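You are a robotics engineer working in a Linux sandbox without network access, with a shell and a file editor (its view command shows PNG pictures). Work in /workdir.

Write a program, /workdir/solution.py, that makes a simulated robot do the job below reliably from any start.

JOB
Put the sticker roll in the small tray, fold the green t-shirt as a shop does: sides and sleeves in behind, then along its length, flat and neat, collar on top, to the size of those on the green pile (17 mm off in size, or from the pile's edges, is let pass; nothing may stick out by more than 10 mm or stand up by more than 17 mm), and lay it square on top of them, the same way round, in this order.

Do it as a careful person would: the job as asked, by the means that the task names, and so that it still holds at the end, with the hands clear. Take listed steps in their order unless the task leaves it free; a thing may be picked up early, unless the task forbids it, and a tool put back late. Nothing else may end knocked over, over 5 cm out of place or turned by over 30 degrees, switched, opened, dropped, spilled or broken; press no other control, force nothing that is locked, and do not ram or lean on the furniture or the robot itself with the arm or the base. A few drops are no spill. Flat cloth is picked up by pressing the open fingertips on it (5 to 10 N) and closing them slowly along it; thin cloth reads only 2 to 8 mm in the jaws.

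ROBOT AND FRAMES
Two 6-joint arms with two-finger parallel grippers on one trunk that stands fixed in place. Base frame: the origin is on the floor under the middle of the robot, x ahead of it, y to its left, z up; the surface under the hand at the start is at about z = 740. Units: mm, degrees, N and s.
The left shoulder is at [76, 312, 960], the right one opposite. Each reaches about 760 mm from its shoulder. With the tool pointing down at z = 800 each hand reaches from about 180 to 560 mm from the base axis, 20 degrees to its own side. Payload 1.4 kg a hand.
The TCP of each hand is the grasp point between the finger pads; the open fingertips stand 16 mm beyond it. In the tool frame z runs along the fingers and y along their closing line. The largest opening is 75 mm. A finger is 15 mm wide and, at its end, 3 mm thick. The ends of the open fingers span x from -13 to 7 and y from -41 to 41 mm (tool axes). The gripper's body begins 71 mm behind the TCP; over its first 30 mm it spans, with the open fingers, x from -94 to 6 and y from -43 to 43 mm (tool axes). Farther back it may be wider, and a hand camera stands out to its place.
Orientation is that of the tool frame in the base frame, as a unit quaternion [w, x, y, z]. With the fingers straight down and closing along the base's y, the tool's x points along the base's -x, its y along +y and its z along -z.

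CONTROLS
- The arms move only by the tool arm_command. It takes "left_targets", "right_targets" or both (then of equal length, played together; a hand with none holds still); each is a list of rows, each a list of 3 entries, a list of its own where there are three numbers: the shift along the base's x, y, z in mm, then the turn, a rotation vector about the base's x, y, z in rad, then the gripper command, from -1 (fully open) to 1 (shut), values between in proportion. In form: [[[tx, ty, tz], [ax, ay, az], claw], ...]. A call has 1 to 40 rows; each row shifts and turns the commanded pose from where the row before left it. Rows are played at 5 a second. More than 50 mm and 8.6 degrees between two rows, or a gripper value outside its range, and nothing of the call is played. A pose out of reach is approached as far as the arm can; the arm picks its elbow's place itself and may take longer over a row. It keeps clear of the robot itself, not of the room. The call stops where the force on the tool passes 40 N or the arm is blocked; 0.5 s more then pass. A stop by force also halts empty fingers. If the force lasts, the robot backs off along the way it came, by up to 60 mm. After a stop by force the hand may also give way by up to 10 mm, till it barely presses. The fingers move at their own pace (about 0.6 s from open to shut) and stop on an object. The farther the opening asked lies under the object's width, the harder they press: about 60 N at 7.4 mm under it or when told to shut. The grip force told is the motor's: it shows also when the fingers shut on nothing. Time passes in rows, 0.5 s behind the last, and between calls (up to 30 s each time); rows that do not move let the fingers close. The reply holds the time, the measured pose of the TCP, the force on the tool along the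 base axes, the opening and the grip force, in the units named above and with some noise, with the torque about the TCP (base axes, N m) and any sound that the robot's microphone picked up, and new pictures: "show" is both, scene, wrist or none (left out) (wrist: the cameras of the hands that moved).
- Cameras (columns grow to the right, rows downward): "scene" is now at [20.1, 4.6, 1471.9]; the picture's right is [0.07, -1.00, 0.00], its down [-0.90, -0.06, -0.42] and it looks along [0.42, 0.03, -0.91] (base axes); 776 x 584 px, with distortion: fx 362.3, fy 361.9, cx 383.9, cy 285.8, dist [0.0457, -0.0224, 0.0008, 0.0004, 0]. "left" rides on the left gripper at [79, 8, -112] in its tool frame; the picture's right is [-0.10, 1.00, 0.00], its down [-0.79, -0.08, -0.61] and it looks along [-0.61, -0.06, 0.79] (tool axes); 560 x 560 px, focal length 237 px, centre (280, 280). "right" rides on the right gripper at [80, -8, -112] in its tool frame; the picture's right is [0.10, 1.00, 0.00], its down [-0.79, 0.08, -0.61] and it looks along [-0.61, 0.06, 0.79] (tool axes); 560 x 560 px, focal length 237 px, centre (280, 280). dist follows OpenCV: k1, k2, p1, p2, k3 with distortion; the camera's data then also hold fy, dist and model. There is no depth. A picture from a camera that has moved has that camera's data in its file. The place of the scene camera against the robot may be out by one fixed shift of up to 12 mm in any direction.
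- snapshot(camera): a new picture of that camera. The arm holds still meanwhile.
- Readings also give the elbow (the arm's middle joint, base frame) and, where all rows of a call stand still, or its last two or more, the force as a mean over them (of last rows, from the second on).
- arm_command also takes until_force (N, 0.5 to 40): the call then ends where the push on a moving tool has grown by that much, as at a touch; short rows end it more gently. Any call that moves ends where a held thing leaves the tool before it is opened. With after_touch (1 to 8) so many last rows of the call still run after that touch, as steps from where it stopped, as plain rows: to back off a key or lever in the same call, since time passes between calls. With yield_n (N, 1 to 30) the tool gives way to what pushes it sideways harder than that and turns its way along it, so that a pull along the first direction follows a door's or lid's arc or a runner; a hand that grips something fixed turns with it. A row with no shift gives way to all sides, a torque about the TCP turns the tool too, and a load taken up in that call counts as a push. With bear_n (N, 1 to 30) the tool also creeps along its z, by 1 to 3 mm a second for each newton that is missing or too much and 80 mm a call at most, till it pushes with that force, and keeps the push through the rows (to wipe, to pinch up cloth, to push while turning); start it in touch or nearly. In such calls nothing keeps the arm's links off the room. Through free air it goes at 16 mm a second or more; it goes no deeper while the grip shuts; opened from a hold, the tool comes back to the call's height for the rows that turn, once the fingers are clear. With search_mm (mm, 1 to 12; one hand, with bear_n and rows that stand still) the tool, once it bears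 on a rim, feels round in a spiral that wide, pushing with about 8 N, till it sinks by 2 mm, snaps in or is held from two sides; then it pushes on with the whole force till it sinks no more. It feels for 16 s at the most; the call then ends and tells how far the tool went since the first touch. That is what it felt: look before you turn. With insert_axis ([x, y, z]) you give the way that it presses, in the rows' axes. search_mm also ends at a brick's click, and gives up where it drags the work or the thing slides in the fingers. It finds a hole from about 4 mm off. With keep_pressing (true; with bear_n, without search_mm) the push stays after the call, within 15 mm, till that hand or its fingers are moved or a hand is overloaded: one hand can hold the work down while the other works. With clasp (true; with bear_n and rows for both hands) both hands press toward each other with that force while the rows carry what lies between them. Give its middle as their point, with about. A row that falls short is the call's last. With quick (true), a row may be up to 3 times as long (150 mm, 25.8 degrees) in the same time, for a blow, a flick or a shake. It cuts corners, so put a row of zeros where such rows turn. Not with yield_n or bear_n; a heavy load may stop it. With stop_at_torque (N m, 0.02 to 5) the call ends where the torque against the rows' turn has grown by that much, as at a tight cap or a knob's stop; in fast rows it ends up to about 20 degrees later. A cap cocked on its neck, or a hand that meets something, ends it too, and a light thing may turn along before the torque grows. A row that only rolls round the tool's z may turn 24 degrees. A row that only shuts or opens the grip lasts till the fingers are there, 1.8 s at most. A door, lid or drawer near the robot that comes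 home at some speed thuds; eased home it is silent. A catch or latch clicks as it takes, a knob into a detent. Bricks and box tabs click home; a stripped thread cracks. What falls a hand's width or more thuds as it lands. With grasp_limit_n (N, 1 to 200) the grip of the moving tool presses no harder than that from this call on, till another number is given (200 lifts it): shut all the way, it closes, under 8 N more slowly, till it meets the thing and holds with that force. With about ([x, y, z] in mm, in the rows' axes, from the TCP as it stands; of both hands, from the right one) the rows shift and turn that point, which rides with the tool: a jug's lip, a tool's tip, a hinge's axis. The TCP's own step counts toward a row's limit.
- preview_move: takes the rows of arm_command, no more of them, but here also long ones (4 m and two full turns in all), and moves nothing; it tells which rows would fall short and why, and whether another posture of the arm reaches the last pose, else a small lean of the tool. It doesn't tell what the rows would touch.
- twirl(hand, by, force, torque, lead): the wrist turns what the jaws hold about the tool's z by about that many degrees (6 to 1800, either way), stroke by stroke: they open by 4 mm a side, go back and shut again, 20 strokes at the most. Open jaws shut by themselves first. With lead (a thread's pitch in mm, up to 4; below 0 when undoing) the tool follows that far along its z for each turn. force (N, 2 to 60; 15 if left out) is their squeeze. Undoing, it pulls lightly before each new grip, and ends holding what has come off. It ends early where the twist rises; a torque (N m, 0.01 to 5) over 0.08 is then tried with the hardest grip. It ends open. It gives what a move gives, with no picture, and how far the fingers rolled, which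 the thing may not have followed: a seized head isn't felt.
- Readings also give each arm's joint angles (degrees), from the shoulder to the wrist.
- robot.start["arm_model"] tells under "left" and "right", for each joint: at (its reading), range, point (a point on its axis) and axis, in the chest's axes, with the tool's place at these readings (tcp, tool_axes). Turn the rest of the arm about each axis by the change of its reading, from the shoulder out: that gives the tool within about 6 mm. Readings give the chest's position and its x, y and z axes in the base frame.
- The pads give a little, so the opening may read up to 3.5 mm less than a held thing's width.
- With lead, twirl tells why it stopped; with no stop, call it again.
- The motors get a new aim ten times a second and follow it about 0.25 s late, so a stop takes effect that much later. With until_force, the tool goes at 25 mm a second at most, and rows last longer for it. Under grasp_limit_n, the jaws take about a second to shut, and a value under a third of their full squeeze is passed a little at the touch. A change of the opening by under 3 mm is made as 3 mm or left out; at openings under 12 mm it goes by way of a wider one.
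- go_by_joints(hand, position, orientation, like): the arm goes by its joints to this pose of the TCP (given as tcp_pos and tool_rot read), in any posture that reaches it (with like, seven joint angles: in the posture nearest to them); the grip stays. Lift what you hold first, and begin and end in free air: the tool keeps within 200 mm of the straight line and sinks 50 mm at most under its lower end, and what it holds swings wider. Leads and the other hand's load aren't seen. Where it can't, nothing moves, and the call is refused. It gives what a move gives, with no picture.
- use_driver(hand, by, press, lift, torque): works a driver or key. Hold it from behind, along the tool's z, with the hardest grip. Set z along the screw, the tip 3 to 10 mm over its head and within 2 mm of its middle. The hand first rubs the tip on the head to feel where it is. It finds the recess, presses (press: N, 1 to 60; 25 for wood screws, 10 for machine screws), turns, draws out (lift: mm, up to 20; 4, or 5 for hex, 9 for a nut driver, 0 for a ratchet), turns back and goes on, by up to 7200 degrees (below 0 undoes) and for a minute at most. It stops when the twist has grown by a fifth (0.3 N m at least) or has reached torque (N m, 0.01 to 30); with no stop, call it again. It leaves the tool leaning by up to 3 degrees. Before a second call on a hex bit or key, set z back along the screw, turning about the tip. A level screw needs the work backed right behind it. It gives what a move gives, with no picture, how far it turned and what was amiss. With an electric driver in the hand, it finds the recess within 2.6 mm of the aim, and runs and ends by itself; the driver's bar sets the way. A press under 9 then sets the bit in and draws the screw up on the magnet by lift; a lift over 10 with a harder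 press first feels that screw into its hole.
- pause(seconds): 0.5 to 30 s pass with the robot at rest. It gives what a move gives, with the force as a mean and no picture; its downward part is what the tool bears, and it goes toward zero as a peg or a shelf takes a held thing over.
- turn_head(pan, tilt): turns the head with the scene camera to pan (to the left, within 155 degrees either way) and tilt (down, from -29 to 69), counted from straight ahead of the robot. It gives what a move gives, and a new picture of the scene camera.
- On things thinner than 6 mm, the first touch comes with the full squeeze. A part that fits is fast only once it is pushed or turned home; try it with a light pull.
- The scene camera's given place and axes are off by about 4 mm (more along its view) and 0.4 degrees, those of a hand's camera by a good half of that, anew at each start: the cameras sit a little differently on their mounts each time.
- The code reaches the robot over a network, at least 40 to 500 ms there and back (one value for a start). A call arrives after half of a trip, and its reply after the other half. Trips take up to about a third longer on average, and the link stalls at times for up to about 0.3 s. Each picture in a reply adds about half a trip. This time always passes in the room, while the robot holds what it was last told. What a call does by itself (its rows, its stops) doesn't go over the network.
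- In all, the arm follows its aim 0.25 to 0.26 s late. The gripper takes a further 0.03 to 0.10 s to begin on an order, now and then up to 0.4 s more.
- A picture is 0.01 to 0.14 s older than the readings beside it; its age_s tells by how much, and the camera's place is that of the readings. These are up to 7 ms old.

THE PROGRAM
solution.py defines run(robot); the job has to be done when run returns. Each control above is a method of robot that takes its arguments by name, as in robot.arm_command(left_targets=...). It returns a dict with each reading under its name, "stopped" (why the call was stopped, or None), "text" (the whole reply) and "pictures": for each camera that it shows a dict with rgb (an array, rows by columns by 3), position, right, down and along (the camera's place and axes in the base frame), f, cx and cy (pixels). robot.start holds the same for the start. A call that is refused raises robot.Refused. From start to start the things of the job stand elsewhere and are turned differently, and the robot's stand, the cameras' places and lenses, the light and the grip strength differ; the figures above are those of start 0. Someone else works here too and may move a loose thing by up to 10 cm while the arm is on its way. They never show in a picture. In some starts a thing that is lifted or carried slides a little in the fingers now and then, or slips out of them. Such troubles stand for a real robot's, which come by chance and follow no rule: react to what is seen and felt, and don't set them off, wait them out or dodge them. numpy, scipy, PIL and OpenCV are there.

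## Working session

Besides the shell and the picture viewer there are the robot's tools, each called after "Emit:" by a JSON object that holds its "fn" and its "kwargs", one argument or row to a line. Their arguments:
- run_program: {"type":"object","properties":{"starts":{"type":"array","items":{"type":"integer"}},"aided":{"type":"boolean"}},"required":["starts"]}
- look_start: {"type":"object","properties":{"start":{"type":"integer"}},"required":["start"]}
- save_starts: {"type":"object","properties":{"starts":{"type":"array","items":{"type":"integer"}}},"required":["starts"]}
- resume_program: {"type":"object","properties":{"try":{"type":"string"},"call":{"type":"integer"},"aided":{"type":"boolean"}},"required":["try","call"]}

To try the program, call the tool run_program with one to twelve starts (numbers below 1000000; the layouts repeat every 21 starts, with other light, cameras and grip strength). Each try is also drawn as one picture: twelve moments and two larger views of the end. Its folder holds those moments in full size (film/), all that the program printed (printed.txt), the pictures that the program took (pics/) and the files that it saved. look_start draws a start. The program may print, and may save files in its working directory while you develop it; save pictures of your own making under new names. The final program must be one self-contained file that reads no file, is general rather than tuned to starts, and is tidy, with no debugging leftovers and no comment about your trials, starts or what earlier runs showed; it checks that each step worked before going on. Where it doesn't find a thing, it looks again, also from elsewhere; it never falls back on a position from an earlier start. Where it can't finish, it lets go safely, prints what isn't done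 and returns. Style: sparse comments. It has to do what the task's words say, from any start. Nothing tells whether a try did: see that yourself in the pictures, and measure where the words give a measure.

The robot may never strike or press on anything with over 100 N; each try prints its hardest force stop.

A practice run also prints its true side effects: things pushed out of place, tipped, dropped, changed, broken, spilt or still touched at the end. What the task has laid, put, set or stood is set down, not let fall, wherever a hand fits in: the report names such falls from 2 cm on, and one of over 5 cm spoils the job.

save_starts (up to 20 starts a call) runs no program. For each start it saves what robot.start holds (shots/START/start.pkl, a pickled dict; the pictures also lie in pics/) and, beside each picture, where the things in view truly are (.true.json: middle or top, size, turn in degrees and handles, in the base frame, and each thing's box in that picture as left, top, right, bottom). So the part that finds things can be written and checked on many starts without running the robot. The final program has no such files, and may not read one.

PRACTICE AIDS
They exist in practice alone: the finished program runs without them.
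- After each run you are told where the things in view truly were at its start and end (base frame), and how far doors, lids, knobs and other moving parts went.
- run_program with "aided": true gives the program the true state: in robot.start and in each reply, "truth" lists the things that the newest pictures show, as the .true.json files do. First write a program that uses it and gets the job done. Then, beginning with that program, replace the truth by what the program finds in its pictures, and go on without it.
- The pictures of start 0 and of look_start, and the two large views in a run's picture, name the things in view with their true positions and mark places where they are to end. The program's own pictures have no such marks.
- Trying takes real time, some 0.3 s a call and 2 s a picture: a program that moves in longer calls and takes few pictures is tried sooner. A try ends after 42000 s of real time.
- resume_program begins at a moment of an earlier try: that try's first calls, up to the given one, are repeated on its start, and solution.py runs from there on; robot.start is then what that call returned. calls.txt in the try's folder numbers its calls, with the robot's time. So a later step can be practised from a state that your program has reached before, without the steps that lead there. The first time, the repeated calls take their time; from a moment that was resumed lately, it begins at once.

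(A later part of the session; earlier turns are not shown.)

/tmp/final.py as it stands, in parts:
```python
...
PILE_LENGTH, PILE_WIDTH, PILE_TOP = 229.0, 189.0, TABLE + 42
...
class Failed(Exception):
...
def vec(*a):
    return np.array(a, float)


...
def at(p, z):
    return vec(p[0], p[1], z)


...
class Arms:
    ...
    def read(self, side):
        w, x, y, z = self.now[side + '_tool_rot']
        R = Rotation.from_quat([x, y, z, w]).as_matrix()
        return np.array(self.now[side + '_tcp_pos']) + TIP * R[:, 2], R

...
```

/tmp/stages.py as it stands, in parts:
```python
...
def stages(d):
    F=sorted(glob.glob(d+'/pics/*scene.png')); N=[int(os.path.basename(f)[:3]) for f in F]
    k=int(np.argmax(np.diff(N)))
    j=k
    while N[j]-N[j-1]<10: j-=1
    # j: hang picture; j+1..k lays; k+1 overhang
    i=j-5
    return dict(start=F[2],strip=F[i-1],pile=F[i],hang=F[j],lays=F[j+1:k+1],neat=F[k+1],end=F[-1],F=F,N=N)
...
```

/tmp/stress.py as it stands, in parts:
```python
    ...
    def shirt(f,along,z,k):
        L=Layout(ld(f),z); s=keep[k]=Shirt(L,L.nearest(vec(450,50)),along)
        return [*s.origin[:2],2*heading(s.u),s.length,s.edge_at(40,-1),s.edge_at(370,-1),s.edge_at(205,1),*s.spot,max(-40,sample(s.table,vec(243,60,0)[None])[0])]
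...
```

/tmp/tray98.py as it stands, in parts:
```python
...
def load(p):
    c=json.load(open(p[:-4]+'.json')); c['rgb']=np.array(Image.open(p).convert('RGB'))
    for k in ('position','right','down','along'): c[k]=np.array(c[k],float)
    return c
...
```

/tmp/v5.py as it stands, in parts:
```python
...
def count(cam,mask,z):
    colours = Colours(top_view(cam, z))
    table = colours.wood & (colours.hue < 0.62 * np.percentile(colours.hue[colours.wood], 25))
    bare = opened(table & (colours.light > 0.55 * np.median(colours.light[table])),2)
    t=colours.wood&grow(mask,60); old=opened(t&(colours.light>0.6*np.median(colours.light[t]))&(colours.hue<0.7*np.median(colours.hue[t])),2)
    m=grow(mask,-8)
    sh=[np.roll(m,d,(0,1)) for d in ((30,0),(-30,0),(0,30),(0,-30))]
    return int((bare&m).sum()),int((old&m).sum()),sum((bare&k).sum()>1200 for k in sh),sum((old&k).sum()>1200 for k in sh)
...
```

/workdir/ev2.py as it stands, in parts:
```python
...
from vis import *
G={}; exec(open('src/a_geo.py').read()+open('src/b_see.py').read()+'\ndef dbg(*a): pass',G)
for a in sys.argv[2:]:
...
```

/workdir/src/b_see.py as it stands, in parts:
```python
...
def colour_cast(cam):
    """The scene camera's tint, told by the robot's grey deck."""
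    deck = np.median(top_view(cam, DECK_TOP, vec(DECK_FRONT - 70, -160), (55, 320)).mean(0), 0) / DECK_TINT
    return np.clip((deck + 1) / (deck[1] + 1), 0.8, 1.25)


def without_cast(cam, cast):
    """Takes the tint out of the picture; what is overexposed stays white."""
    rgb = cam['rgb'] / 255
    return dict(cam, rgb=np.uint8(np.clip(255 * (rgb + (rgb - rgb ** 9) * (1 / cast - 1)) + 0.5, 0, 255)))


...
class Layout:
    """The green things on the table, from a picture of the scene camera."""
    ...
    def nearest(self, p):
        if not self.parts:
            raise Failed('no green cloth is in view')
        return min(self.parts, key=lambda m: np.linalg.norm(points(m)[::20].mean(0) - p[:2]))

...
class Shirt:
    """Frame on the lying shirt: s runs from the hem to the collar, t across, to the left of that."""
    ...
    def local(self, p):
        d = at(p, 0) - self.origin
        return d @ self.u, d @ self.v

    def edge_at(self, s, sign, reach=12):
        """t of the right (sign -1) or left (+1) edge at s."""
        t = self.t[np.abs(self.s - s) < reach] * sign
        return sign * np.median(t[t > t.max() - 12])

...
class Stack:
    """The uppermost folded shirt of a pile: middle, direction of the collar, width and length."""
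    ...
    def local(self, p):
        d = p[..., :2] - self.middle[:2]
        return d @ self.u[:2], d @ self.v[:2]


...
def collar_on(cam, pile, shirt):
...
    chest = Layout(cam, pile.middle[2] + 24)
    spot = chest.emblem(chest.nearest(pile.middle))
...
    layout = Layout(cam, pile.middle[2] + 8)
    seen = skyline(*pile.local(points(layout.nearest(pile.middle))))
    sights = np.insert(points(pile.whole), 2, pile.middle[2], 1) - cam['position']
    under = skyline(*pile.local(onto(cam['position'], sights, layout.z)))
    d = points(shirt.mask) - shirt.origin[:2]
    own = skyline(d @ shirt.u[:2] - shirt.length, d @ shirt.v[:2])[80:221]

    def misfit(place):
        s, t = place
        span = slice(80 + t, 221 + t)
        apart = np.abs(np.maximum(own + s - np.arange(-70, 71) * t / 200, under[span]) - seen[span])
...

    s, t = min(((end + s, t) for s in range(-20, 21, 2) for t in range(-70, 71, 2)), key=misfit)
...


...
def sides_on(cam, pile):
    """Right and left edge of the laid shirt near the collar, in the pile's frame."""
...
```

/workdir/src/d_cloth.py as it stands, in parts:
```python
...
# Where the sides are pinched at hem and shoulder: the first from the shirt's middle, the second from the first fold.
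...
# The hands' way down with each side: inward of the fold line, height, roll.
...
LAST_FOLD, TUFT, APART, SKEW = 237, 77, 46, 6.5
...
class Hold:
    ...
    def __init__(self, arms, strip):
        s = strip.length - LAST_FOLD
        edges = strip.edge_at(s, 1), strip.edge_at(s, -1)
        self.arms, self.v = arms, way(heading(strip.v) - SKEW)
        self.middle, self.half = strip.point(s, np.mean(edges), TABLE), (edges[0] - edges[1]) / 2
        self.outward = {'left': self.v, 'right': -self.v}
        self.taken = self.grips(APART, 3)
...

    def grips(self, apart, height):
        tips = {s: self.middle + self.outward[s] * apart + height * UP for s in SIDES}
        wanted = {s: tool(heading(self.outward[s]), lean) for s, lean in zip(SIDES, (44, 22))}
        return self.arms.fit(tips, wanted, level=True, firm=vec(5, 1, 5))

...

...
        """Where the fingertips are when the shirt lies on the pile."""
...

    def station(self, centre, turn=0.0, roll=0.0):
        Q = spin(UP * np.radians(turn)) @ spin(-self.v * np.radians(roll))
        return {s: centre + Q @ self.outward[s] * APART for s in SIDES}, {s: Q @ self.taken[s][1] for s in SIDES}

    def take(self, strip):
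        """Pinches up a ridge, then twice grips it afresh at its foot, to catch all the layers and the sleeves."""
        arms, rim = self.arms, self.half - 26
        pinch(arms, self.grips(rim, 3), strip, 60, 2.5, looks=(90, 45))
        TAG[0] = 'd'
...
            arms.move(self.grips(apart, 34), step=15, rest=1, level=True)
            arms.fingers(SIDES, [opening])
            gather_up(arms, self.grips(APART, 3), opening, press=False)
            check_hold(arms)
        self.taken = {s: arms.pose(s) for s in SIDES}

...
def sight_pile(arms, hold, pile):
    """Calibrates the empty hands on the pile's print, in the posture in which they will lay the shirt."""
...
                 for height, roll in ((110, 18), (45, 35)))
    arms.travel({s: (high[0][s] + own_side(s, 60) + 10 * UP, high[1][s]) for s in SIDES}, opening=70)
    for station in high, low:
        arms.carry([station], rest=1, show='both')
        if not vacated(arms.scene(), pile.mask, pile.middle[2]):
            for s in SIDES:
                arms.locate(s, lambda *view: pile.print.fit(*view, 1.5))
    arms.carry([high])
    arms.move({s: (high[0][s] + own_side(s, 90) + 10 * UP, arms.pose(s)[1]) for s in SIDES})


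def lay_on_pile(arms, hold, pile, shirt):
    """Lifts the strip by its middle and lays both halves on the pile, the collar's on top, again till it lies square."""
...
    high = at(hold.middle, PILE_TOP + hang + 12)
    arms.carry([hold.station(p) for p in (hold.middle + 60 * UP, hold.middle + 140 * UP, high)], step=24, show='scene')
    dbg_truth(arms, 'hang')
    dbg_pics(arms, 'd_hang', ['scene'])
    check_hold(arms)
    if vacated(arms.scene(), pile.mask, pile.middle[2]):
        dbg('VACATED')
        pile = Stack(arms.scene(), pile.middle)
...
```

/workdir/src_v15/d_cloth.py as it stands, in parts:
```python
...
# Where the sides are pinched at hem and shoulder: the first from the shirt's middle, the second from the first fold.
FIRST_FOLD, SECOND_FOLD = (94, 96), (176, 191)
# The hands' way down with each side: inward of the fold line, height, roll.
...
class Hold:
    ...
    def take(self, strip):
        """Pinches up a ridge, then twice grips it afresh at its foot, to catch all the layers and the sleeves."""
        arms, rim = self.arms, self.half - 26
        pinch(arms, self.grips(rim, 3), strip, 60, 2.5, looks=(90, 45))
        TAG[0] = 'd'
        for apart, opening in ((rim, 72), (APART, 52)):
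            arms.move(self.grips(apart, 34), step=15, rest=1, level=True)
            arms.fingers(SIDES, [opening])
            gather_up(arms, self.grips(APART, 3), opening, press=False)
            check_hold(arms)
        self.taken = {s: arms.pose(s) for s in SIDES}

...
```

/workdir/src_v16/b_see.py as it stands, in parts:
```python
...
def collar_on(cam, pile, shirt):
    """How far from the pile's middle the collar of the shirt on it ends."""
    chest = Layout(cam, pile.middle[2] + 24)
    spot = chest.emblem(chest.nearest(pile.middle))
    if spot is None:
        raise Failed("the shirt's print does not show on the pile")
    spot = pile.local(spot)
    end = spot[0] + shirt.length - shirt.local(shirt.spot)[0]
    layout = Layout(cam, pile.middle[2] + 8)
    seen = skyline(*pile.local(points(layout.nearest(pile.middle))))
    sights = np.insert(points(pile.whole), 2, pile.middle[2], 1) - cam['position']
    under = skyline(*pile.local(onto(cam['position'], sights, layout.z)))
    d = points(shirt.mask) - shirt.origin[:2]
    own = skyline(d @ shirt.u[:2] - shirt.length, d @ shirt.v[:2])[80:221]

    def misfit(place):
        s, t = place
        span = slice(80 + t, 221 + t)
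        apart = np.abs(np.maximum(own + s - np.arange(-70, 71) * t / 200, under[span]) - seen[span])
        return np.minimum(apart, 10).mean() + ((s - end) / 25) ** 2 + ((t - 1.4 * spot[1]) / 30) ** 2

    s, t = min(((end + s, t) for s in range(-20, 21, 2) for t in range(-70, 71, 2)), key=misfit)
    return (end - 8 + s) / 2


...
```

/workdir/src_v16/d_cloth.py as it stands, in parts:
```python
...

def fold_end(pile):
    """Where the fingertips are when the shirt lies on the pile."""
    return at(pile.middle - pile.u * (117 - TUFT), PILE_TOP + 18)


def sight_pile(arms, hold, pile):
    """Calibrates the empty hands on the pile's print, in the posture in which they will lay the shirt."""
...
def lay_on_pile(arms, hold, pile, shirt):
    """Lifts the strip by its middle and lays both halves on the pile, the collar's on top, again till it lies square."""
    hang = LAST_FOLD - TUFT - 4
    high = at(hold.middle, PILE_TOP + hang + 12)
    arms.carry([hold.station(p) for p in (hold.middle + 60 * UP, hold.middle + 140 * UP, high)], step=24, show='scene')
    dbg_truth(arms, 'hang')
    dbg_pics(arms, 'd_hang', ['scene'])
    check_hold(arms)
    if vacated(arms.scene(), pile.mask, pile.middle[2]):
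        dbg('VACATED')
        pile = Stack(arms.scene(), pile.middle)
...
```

View /tmp/a.png

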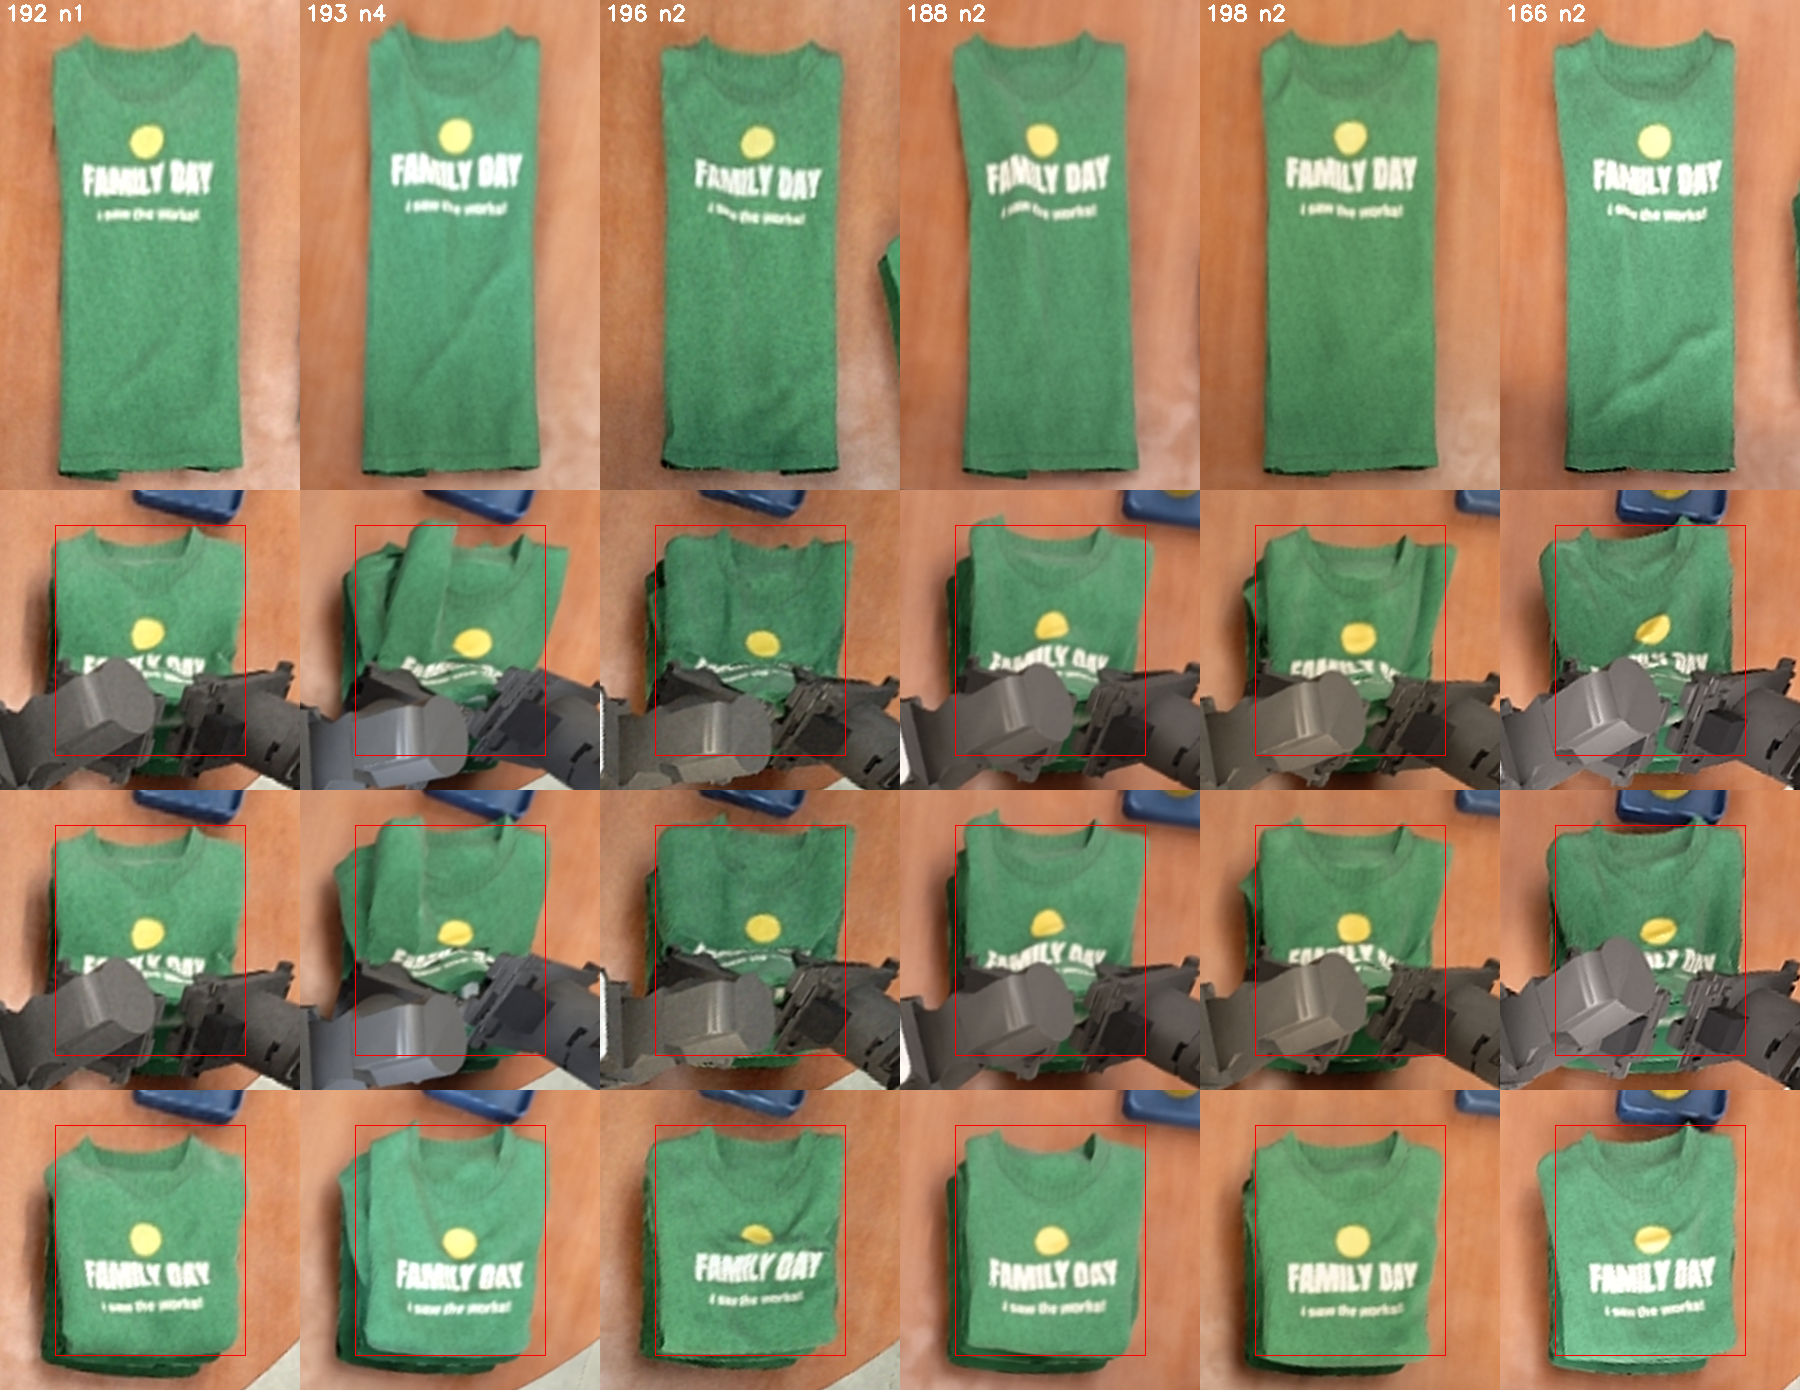

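```bash
cd /workdir && cp src_v15/d_cloth.py src/d_cloth.py && cp src_v15/b_see.py src/b_see.py && python3 - <<'E'
def edit(f,pairs):
    s=open(f).read()
    for a,b in pairs:
        assert s.count(a)>=1,a
        s=s.replace(a,b)
    open(f,'w').write(s)
edit('src/d_cloth.py',[("(94, 96), (176, 191)","(94, 96), (176, 190)"),
('''def fold_end(pile):
    """Where the fingertips are when the shirt lies on the pile."""
    return at(pile.middle - pile.u * (118 - TUFT), PILE_TOP + 18)


''',''),
("fold_end(pile)","hold.end_on(pile)"),
('''        self.taken = self.grips(APART, 3)
''','''        self.taken = self.grips(APART, 3)
        # Under wide shoulders the sleeves reach less far in, so more cloth has to be gathered to catch them.
        shoulders = np.mean([strip.edge_at(k, 1) - strip.edge_at(k, -1) for k in (300, 380)])
        self.more = np.clip(shoulders - 173, 0, 4)
'''),
('''    def station(self, centre''','''    def end_on(self, pile):
        """Where the fingertips are when the shirt lies on the pile."""
        return at(pile.middle - pile.u * (118 - TUFT - self.more), PILE_TOP + 18)

    def station(self, centre'''),
("(APART, 52))","(APART, 52 + 2 * self.more))"),
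("hang = LAST_FOLD - TUFT - 4","hang = LAST_FOLD - TUFT - hold.more - 4")])
edit('src/b_see.py',[('''    """How far from the pile's middle the collar of the shirt on it ends."""''','''    """How far from the pile's middle the collar of the shirt on it ends: by its outline, and its spot if that shows."""'''),
('''    if spot is None:
        raise Failed("the shirt's print does not show on the pile")
    spot = pile.local(spot)
    end = spot[0] + shirt.length - shirt.local(shirt.spot)[0]
''','''    end, aside, trust = PILE_LENGTH / 2 + 8, 0, 0.3
    if spot is not None:
        s, aside = pile.local(spot)
        end, trust = s + shirt.length - shirt.local(shirt.spot)[0], 1
'''),
("+ ((s - end) / 25) ** 2 + ((t - 1.4 * spot[1]) / 30) ** 2","+ trust * (((s - end) / 25) ** 2 + ((t - 1.4 * aside) / 30) ** 2)"),
("return (end - 8 + s) / 2","return (trust * (end - 8) + s) / (trust + 1)")])
E
cat > /tmp/nospot.py <<'E'
__name__='x'
exec(open('/tmp/stages.py').read())
keep=Layout.emblem; A=[]
for r in ('062','057','058'):
  for d in sorted(glob.glob('/workdir/runs/%s_start*'%r)):
        S=stages(d)
        if d.endswith('187'): S.update(pile=S['F'][-8],lays=S['F'][-2:])
        cast=colour_cast(load(S['pile'])); ld=lambda f: without_cast(load(f),cast)
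        Layout.emblem=keep
        pile=Stack(ld(S['pile']),vec(410,-270,0))
        L=Layout(ld(S['F'][2])); shirt=Shirt(L,L.nearest(vec(450,50)))
        out=[]
        for f in S['lays']:
            c=ld(f); Layout.emblem=keep; a=collar_on(c,pile,shirt); Layout.emblem=lambda *k:None; b=collar_on(c,pile,shirt)
            out.append((round(a-115.5),round(b-115.5))); A.append(b-a)
        print(d[-12:],out,[sides_on(ld(f),pile) for f in S['lays']] if d.endswith('187') else '',flush=True)
print(np.mean(A),np.std(A),np.min(A),np.max(A))
E
python3 /tmp/nospot.py 2>&1 | tail -40; python3 final.py && diff /tmp/solution_v15.py solution.py
```

```text
062_start187 [(-5, -3), (10, 10)] [(np.float64(-84.0), np.float64(110.35814704336394)), (np.float64(-99.0), np.float64(81.0))]
062_start188 [(5, 4), (8, 7)] 
062_start189 [(-2, -4), (5, 4)] 
062_start190 [(6, 5)] 
062_start191 [(9, 7)] 
062_start192 [(-3, -1)] 
062_start193 [(-7, -3), (4, 8), (7, 10), (5, 10)] 
062_start194 [(-1, -1), (8, 7)] 
062_start195 [(4, 7), (6, 7)] 
062_start196 [(-11, -6), (5, 5)] 
062_start197 [(-1, -1)] 
062_start198 [(-6, -4), (5, 5)] 
057_start163 [(5, 4)] 
057_start164 [(-2, 4)] 
057_start165 [(-4, -3)] 
057_start166 [(3, 4), (4, 8)] 
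057_start167 [(-5, -3), (8, 8)] 
057_start168 [(-7, -6), (6, 4)] 
057_start169 [(1, 2), (6, 7)] 
057_start170 [(0, -1)] 
057_start171 [(2, 2), (6, 5)] 
057_start172 [(-5, -6), (7, 5)] 
057_start173 [(7, 7)] 
057_start174 [(2, -1)] 
058_start175 [(5, 4), (6, 7)] 
058_start176 [(-9, -9), (10, 8)] 
058_start177 [(-4, 2)] 
058_start178 [(4, 2), (5, 2)] 
058_start179 [(7, 4), (5, 4)] 
058_start180 [(0, 1)] 
058_start181 [(4, 4), (9, 8)] 
058_start182 [(1, 2)] 
058_start183 [(-2, 1), (8, 7)] 
058_start184 [(9, 10)] 
058_start185 [(10, 7), (6, 5)] 
058_start186 [(3, 2), (5, 5)] 
0.31151513766758754 2.190581355248837 -3.60340720750807 5.7298535681477745
1432 lines, longest 130
569c569
<     """How far from the pile's middle the collar of the shirt on it ends."""
---
>     """How far from the pile's middle the collar of the shirt on it ends: by its outline, and its spot if that shows."""
572,575c572,575
<     if spot is None:
<         raise Failed("the shirt's print does not show on the pile")
<     spot = pile.local(spot)
<     end = spot[0] + shirt.length - shirt.local(shirt.spot)[0]
---
>     end, aside, trust = PILE_LENGTH / 2 + 8, 0, 0.3
>     if spot is not None:
>         s, aside = pile.local(spot)
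>         end, trust = s + shirt.length - shirt.local(shirt.spot)[0], 1
587c587
<         return np.minimum(apart, 10).mean() + ((s - end) / 25) ** 2 + ((t - 1.4 * spot[1]) / 30) ** 2
---
>         return np.minimum(apart, 10).mean() + trust * (((s - end) / 25) ** 2 + ((t - 1.4 * aside) / 30) ** 2)
590c590
<     return (end - 8 + s) / 2
---
>     return (trust * (end - 8) + s) / (trust + 1)
1016c1016
< FIRST_FOLD, SECOND_FOLD = (94, 96), (176, 191)
---
> FIRST_FOLD, SECOND_FOLD = (94, 96), (176, 190)
1199a1200,1202
>         # Under wide shoulders the sleeves reach less far in, so more cloth has to be gathered to catch them.
>         shoulders = np.mean([strip.edge_at(k, 1) - strip.edge_at(k, -1) for k in (300, 380)])
>         self.more = np.clip(shoulders - 173, 0, 4)
1208a1212,1215
>     def end_on(self, pile):
>         """Where the fingertips are when the shirt lies on the pile."""
>         return at(pile.middle - pile.u * (118 - TUFT - self.more), PILE_TOP + 18)
> 
1217c1224
<         for apart, opening in ((rim, 72), (APART, 52)):
---
>         for apart, opening in ((rim, 72), (APART, 52 + 2 * self.more)):
1234,1238d1240
< def fold_end(pile):
<     """Where the fingertips are when the shirt lies on the pile."""
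<     return at(pile.middle - pile.u * (118 - TUFT), PILE_TOP + 18)
< 
< 
1241c1243
<     high, low = (hold.station(fold_end(pile) + height * UP, hold.turn_to(pile), roll)
---
>     high, low = (hold.station(hold.end_on(pile) + height * UP, hold.turn_to(pile), roll)
1255c1257
<     hang = LAST_FOLD - TUFT - 4
---
>     hang = LAST_FOLD - TUFT - hold.more - 4
1268c1270
<         tips, wanted = hold.station(touch + (fold_end(pile) - touch) * f + forward * pile.u + higher * UP, turn, 32 + 13 * f)
---
>         tips, wanted = hold.station(touch + (hold.end_on(pile) - touch) * f + forward * pile.u + higher * UP, turn, 32 + 13 * f)
```

```bash
cd /workdir && cp solution.py /tmp/solution_v17.py && mkdir -p src_v17 && cp src/*.py src_v17/ && grep -c "fold_end\|dbg" solution.py
```

```text
0
```

Emit:
{"fn": "run_program", "kwargs": {
  "starts": [199,200,201,202,203,204,205,206,207,208,209,210]
}}

```text
start 199: the program ran to its end; ended at 335 s after 264 calls; force stops 0; side effects: none; picture: runs/063_start199/film.png
truly, at the start (base frame, mm): sticker roll middle [374.0, 333.0, 754.0], turned -78.0 degrees; prize dish top [633.0, -282.0, 744.0], turned -170.0 degrees; green t-shirt middle [417.0, 49.0, 742.0], its own corners (two of the hem, then the upper outer ends) [[546.0, 304.0, 742.0], [217.0, 252.0, 742.0], [186.0, -103.0, 743.0], [685.0, -25.0, 743.0]], the middle of its top edge [449.0, -151.0, 742.0], 100% lying open; folded green t-shirt middle [428.0, -297.0, 771.0], turned -84.0 degrees; folded green t-shirt middle [426.0, -295.0, 750.0], turned -87.0 degrees; small tray middle [633.0, -282.0, 751.0], turned -170.0 degrees; footstool leg middle [552.0, 698.0, 619.0], turned -175.0 degrees
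truly, at the end (base frame, mm): sticker roll middle [641.0, -282.0, 758.0], turned -159.0 degrees; prize dish top [633.0, -282.0, 744.0], turned -170.0 degrees; green t-shirt middle [403.0, -305.0, 792.0], its own corners (two of the hem, then the upper outer ends) [[492.0, -248.0, 786.0], [476.0, -334.0, 790.0], [479.0, -275.0, 788.0], [449.0, -356.0, 796.0]], the middle of its top edge [522.0, -298.0, 783.0], 29% lying open; folded green t-shirt middle [424.0, -304.0, 771.0], turned -88.0 degrees; folded green t-shirt middle [423.0, -301.0, 750.0], turned -89.0 degrees
Done.

start 200: the program ran to its end; ended at 432 s after 299 calls; force stops 0; side effects: none; picture: runs/063_start200/film.png
truly, at the start (base frame, mm): sticker roll middle [457.0, 261.0, 754.0], turned -150.0 degrees; green t-shirt middle [438.0, -67.0, 742.0], its own corners (two of the hem, then the upper outer ends) [[587.0, 177.0, 742.0], [255.0, 152.0, 742.0], [195.0, -200.0, 743.0], [698.0, -162.0, 743.0]], the middle of its top edge [453.0, -269.0, 742.0], 100% lying open; folded green t-shirt middle [423.0, -410.0, 771.0], turned -95.0 degrees; folded green t-shirt middle [421.0, -412.0, 750.0], turned -98.0 degrees; small tray middle [637.0, -403.0, 751.0], turned 180.0 degrees; footstool leg middle [625.0, 568.0, 619.0], turned -180.0 degrees
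truly, at the end (base frame, mm): sticker roll middle [638.0, -402.0, 758.0], turned 128.0 degrees; prize dish top [637.0, -403.0, 744.0], turned 180.0 degrees; green t-shirt middle [415.0, -395.0, 792.0], its own corners (two of the hem, then the upper outer ends) [[492.0, -349.0, 783.0], [486.0, -423.0, 787.0], [488.0, -366.0, 783.0], [483.0, -417.0, 796.0]], the middle of its top edge [532.0, -382.0, 783.0], 30% lying open; folded green t-shirt middle [431.0, -394.0, 771.0], turned -89.0 degrees; folded green t-shirt middle [437.0, -386.0, 750.0], turned -88.0 degrees
Done.

start 201: the program ran to its end; ended at 382 s after 262 calls; force stops 0; side effects: none; picture: runs/063_start201/film.png
truly, at the start (base frame, mm): sticker roll middle [368.0, 304.0, 754.0], turned 178.0 degrees; prize dish top [658.0, -322.0, 744.0], turned -177.0 degrees; green t-shirt middle [437.0, 30.0, 742.0], its own corners (two of the hem, then the upper outer ends) [[572.0, 281.0, 742.0], [242.0, 238.0, 742.0], [202.0, -117.0, 743.0], [702.0, -52.0, 743.0]], the middle of its top edge [463.0, -171.0, 742.0], 100% lying open; folded green t-shirt middle [448.0, -333.0, 771.0], turned -85.0 degrees; folded green t-shirt middle [446.0, -329.0, 750.0], turned -87.0 degrees
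truly, at the end (base frame, mm): sticker roll middle [667.0, -320.0, 758.0], turned 90.0 degrees; prize dish top [658.0, -322.0, 744.0], turned -177.0 degrees; green t-shirt middle [435.0, -325.0, 793.0], its own corners (two of the hem, then the upper outer ends) [[510.0, -273.0, 791.0], [525.0, -345.0, 789.0], [485.0, -264.0, 792.0], [491.0, -367.0, 795.0]], the middle of its top edge [547.0, -310.0, 783.0], 27% lying open; folded green t-shirt middle [447.0, -325.0, 771.0], turned -86.0 degrees; folded green t-shirt middle [448.0, -324.0, 750.0], turned -86.0 degrees
Done.

start 202: the program ran to its end; ended at 340 s after 264 calls; force stops 0; side effects: none; picture: runs/063_start202/film.png
truly, at the start (base frame, mm): sticker roll middle [349.0, 299.0, 754.0], turned -109.0 degrees; prize dish top [639.0, -322.0, 744.0], turned -177.0 degrees; green t-shirt middle [421.0, 31.0, 742.0], its own corners (two of the hem, then the upper outer ends) [[559.0, 281.0, 742.0], [228.0, 241.0, 742.0], [184.0, -113.0, 743.0], [686.0, -53.0, 743.0]], the middle of its top edge [446.0, -170.0, 742.0], 100% lying open; folded green t-shirt middle [437.0, -322.0, 771.0], turned -86.0 degrees; folded green t-shirt middle [436.0, -319.0, 750.0], turned -88.0 degrees; small tray middle [639.0, -322.0, 751.0], turned -177.0 degrees
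truly, at the end (base frame, mm): sticker roll middle [638.0, -320.0, 758.0], turned 173.0 degrees; prize dish top [639.0, -322.0, 744.0], turned -177.0 degrees; green t-shirt middle [422.0, -306.0, 793.0], its own corners (two of the hem, then the upper outer ends) [[509.0, -269.0, 786.0], [497.0, -334.0, 794.0], [479.0, -254.0, 792.0], [482.0, -331.0, 800.0]], the middle of its top edge [530.0, -307.0, 783.0], 27% lying open; folded green t-shirt middle [428.0, -308.0, 771.0], turned -86.0 degrees; folded green t-shirt middle [433.0, -311.0, 750.0], turned -87.0 degrees
Not done in full: the shirt lies on the pile, but seems 19 mm off its size or edges.

start 203: the program ran to its end; ended at 354 s after 271 calls; force stops 0; side effects: none; picture: runs/063_start203/film.png
truly, at the start (base frame, mm): sticker roll middle [501.0, 201.0, 754.0], turned -74.0 degrees; green t-shirt middle [487.0, -137.0, 742.0], its own corners (two of the hem, then the upper outer ends) [[661.0, 90.0, 742.0], [328.0, 100.0, 742.0], [232.0, -244.0, 743.0], [736.0, -259.0, 743.0]], the middle of its top edge [481.0, -339.0, 742.0], 100% lying open; folded green t-shirt middle [446.0, -491.0, 771.0], turned -96.0 degrees; folded green t-shirt middle [445.0, -489.0, 750.0], turned -99.0 degrees
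truly, at the end (base frame, mm): sticker roll middle [654.0, -522.0, 758.0], turned -161.0 degrees; prize dish top [650.0, -519.0, 744.0], turned 174.0 degrees; green t-shirt middle [441.0, -479.0, 793.0], its own corners (two of the hem, then the upper outer ends) [[536.0, -443.0, 787.0], [517.0, -508.0, 788.0], [501.0, -424.0, 793.0], [490.0, -527.0, 799.0]], the middle of its top edge [559.0, -474.0, 783.0], 29% lying open; folded green t-shirt middle [456.0, -482.0, 771.0], turned -92.0 degrees; folded green t-shirt middle [460.0, -482.0, 750.0], turned -94.0 degrees; small tray middle [650.0, -519.0, 751.0], turned 174.0 degrees
Done.

start 204: the program ran to its end; ended at 354 s after 263 calls; force stops 0; side effects: none; picture: runs/063_start204/film.png
truly, at the start (base frame, mm): sticker roll middle [477.0, 339.0, 754.0], turned 177.0 degrees; prize dish top [601.0, -375.0, 744.0], turned 168.0 degrees; green t-shirt middle [447.0, 44.0, 742.0], its own corners (two of the hem, then the upper outer ends) [[618.0, 272.0, 742.0], [285.0, 279.0, 742.0], [192.0, -66.0, 743.0], [697.0, -76.0, 743.0]], the middle of its top edge [443.0, -159.0, 742.0], 100% lying open; folded green t-shirt middle [394.0, -313.0, 771.0], turned -96.0 degrees; folded green t-shirt middle [392.0, -311.0, 750.0], turned -98.0 degrees
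truly, at the end (base frame, mm): sticker roll middle [604.0, -376.0, 758.0], turned 80.0 degrees; prize dish top [601.0, -375.0, 744.0], turned 168.0 degrees; green t-shirt middle [378.0, -310.0, 793.0], its own corners (two of the hem, then the upper outer ends) [[480.0, -274.0, 788.0], [469.0, -348.0, 788.0], [438.0, -248.0, 793.0], [409.0, -361.0, 795.0]], the middle of its top edge [487.0, -327.0, 783.0], 26% lying open; folded green t-shirt middle [388.0, -311.0, 771.0], turned -96.0 degrees; folded green t-shirt middle [388.0, -310.0, 750.0], turned -98.0 degrees; small tray middle [601.0, -375.0, 751.0], turned 168.0 degrees
Done.

start 205: the program ran to its end; ended at 337 s after 262 calls; force stops 0; side effects: none; picture: runs/063_start205/film.png
truly, at the start (base frame, mm): sticker roll middle [454.0, 321.0, 754.0], turned 3.0 degrees; prize dish top [642.0, -269.0, 744.0], turned -175.0 degrees; green t-shirt middle [419.0, 39.0, 742.0], its own corners (two of the hem, then the upper outer ends) [[548.0, 294.0, 742.0], [219.0, 243.0, 742.0], [186.0, -112.0, 743.0], [685.0, -36.0, 743.0]], the middle of its top edge [449.0, -161.0, 742.0], 100% lying open; folded green t-shirt middle [430.0, -314.0, 771.0], turned -75.0 degrees; folded green t-shirt middle [429.0, -305.0, 750.0], turned -78.0 degrees; small tray middle [642.0, -269.0, 751.0], turned -175.0 degrees; footstool leg middle [556.0, 687.0, 619.0], turned -175.0 degrees
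truly, at the end (base frame, mm): sticker roll middle [639.0, -271.0, 758.0], turned -70.0 degrees; prize dish top [642.0, -269.0, 744.0], turned -175.0 degrees; green t-shirt middle [410.0, -319.0, 792.0], its own corners (two of the hem, then the upper outer ends) [[481.0, -236.0, 783.0], [492.0, -354.0, 786.0], [476.0, -269.0, 785.0], [481.0, -348.0, 794.0]], the middle of its top edge [528.0, -297.0, 783.0], 30% lying open; folded green t-shirt middle [426.0, -314.0, 771.0], turned -79.0 degrees; folded green t-shirt middle [427.0, -306.0, 750.0], turned -79.0 degrees
Done.

start 206: the program ran to its end; ended at 328 s after 268 calls; force stops 0; side effects: none; picture: runs/063_start206/film.png
truly, at the start (base frame, mm): sticker roll middle [498.0, 348.0, 754.0], turned -116.0 degrees; prize dish top [597.0, -317.0, 744.0], turned 174.0 degrees; green t-shirt middle [438.0, 66.0, 742.0], its own corners (two of the hem, then the upper outer ends) [[613.0, 291.0, 742.0], [280.0, 304.0, 742.0], [181.0, -39.0, 743.0], [685.0, -59.0, 743.0]], the middle of its top edge [430.0, -137.0, 742.0], 100% lying open; folded green t-shirt middle [383.0, -299.0, 771.0], turned -109.0 degrees; folded green t-shirt middle [382.0, -298.0, 750.0], turned -112.0 degrees; small tray middle [597.0, -317.0, 751.0], turned 174.0 degrees
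truly, at the end (base frame, mm): sticker roll middle [593.0, -313.0, 758.0], turned 156.0 degrees; prize dish top [597.0, -317.0, 744.0], turned 174.0 degrees; green t-shirt middle [364.0, -299.0, 793.0], its own corners (two of the hem, then the upper outer ends) [[466.0, -291.0, 786.0], [426.0, -347.0, 786.0], [445.0, -267.0, 793.0], [404.0, -360.0, 802.0]], the middle of its top edge [481.0, -314.0, 783.0], 29% lying open; folded green t-shirt middle [384.0, -298.0, 771.0], turned -107.0 degrees; folded green t-shirt middle [384.0, -302.0, 750.0], turned -107.0 degrees
Done.

start 207: the program ran to its end; ended at 16 s after 16 calls; force stops 0; side effects: none; picture: runs/063_start207/film.png
truly, at the start (base frame, mm): sticker roll middle [405.0, 351.0, 754.0], turned -90.0 degrees; prize dish top [640.0, -318.0, 744.0], turned -174.0 degrees; green t-shirt middle [412.0, 42.0, 742.0], its own corners (two of the hem, then the upper outer ends) [[540.0, 297.0, 742.0], [211.0, 245.0, 742.0], [181.0, -111.0, 743.0], [679.0, -32.0, 743.0]], the middle of its top edge [444.0, -158.0, 742.0], 100% lying open; folded green t-shirt middle [433.0, -318.0, 771.0], turned -79.0 degrees; folded green t-shirt middle [433.0, -311.0, 750.0], turned -81.0 degrees
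truly, at the end (base frame, mm): sticker roll middle [405.0, 351.0, 754.0], turned -90.0 degrees; prize dish top [640.0, -318.0, 744.0], turned -174.0 degrees; green t-shirt middle [412.0, 42.0, 742.0], its own corners (two of the hem, then the upper outer ends) [[540.0, 297.0, 742.0], [211.0, 245.0, 742.0], [181.0, -111.0, 743.0], [679.0, -32.0, 743.0]], the middle of its top edge [444.0, -158.0, 742.0], 100% lying open; folded green t-shirt middle [433.0, -318.0, 771.0], turned -79.0 degrees; folded green t-shirt middle [433.0, -311.0, 750.0], turned -81.0 degrees
Stopped: the shirt and the pile do not both show. Not done: putting the roll in the tray, folding the sides in, folding the shirt onto the pile, smoothing it, leaving the pile in its place, the last check.

start 208: the program ran to its end; ended at 339 s after 272 calls; force stops 0; side effects: none; picture: runs/063_start208/film.png
truly, at the start (base frame, mm): sticker roll middle [358.0, 362.0, 754.0], turned -148.0 degrees; prize dish top [657.0, -238.0, 744.0], turned -175.0 degrees; green t-shirt middle [427.0, 90.0, 742.0], its own corners (two of the hem, then the upper outer ends) [[555.0, 346.0, 742.0], [226.0, 293.0, 742.0], [196.0, -63.0, 743.0], [694.0, 17.0, 743.0]], the middle of its top edge [459.0, -110.0, 742.0], 100% lying open; folded green t-shirt middle [462.0, -289.0, 771.0], turned -82.0 degrees; folded green t-shirt middle [461.0, -284.0, 750.0], turned -84.0 degrees
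truly, at the end (base frame, mm): sticker roll middle [658.0, -238.0, 758.0], turned 126.0 degrees; prize dish top [657.0, -238.0, 744.0], turned -175.0 degrees; green t-shirt middle [446.0, -281.0, 793.0], its own corners (two of the hem, then the upper outer ends) [[529.0, -213.0, 788.0], [553.0, -299.0, 784.0], [486.0, -214.0, 792.0], [507.0, -318.0, 799.0]], the middle of its top edge [555.0, -256.0, 783.0], 27% lying open; folded green t-shirt middle [456.0, -284.0, 771.0], turned -79.0 degrees; folded green t-shirt middle [461.0, -281.0, 750.0], turned -81.0 degrees
Done.

start 209: the program ran to its end; ended at 357 s after 266 calls; force stops 0; side effects: none; picture: runs/063_start209/film.png
truly, at the start (base frame, mm): sticker roll middle [454.0, 275.0, 754.0], turned 110.0 degrees; prize dish top [616.0, -391.0, 744.0], turned -180.0 degrees; green t-shirt middle [422.0, -34.0, 742.0], its own corners (two of the hem, then the upper outer ends) [[576.0, 206.0, 742.0], [244.0, 188.0, 742.0], [177.0, -163.0, 743.0], [681.0, -135.0, 743.0]], the middle of its top edge [433.0, -237.0, 742.0], 100% lying open; folded green t-shirt middle [411.0, -398.0, 771.0], turned -85.0 degrees; folded green t-shirt middle [411.0, -391.0, 750.0], turned -88.0 degrees
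truly, at the end (base frame, mm): sticker roll middle [620.0, -390.0, 758.0], turned 21.0 degrees; prize dish top [616.0, -391.0, 744.0], turned -180.0 degrees; green t-shirt middle [401.0, -403.0, 793.0], its own corners (two of the hem, then the upper outer ends) [[467.0, -349.0, 793.0], [496.0, -407.0, 788.0], [446.0, -330.0, 797.0], [467.0, -430.0, 795.0]], the middle of its top edge [512.0, -388.0, 783.0], 27% lying open; folded green t-shirt middle [414.0, -405.0, 771.0], turned -80.0 degrees; folded green t-shirt middle [411.0, -391.0, 750.0], turned -84.0 degrees
Done.

start 210: the program ran to its end; ended at 342 s after 264 calls; force stops 0; side effects: none; picture: runs/063_start210/film.png
truly, at the start (base frame, mm): sticker roll middle [529.0, 326.0, 754.0], turned 89.0 degrees; prize dish top [611.0, -279.0, 744.0], turned 167.0 degrees; green t-shirt middle [449.0, 51.0, 742.0], its own corners (two of the hem, then the upper outer ends) [[615.0, 283.0, 742.0], [282.0, 283.0, 742.0], [196.0, -63.0, 743.0], [701.0, -63.0, 743.0]], the middle of its top edge [448.0, -151.0, 742.0], 100% lying open; folded green t-shirt middle [395.0, -293.0, 771.0], turned -88.0 degrees; folded green t-shirt middle [396.0, -287.0, 750.0], turned -91.0 degrees; small tray middle [611.0, -279.0, 751.0], turned 167.0 degrees
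truly, at the end (base frame, mm): sticker roll middle [613.0, -278.0, 758.0], turned 13.0 degrees; prize dish top [611.0, -279.0, 744.0], turned 167.0 degrees; green t-shirt middle [377.0, -286.0, 793.0], its own corners (two of the hem, then the upper outer ends) [[458.0, -249.0, 799.0], [449.0, -314.0, 791.0], [439.0, -237.0, 801.0], [429.0, -327.0, 800.0]], the middle of its top edge [485.0, -256.0, 786.0], 29% lying open; folded green t-shirt middle [393.0, -284.0, 771.0], turned -84.0 degrees; folded green t-shirt middle [397.0, -280.0, 750.0], turned -87.0 degrees
Done.
```

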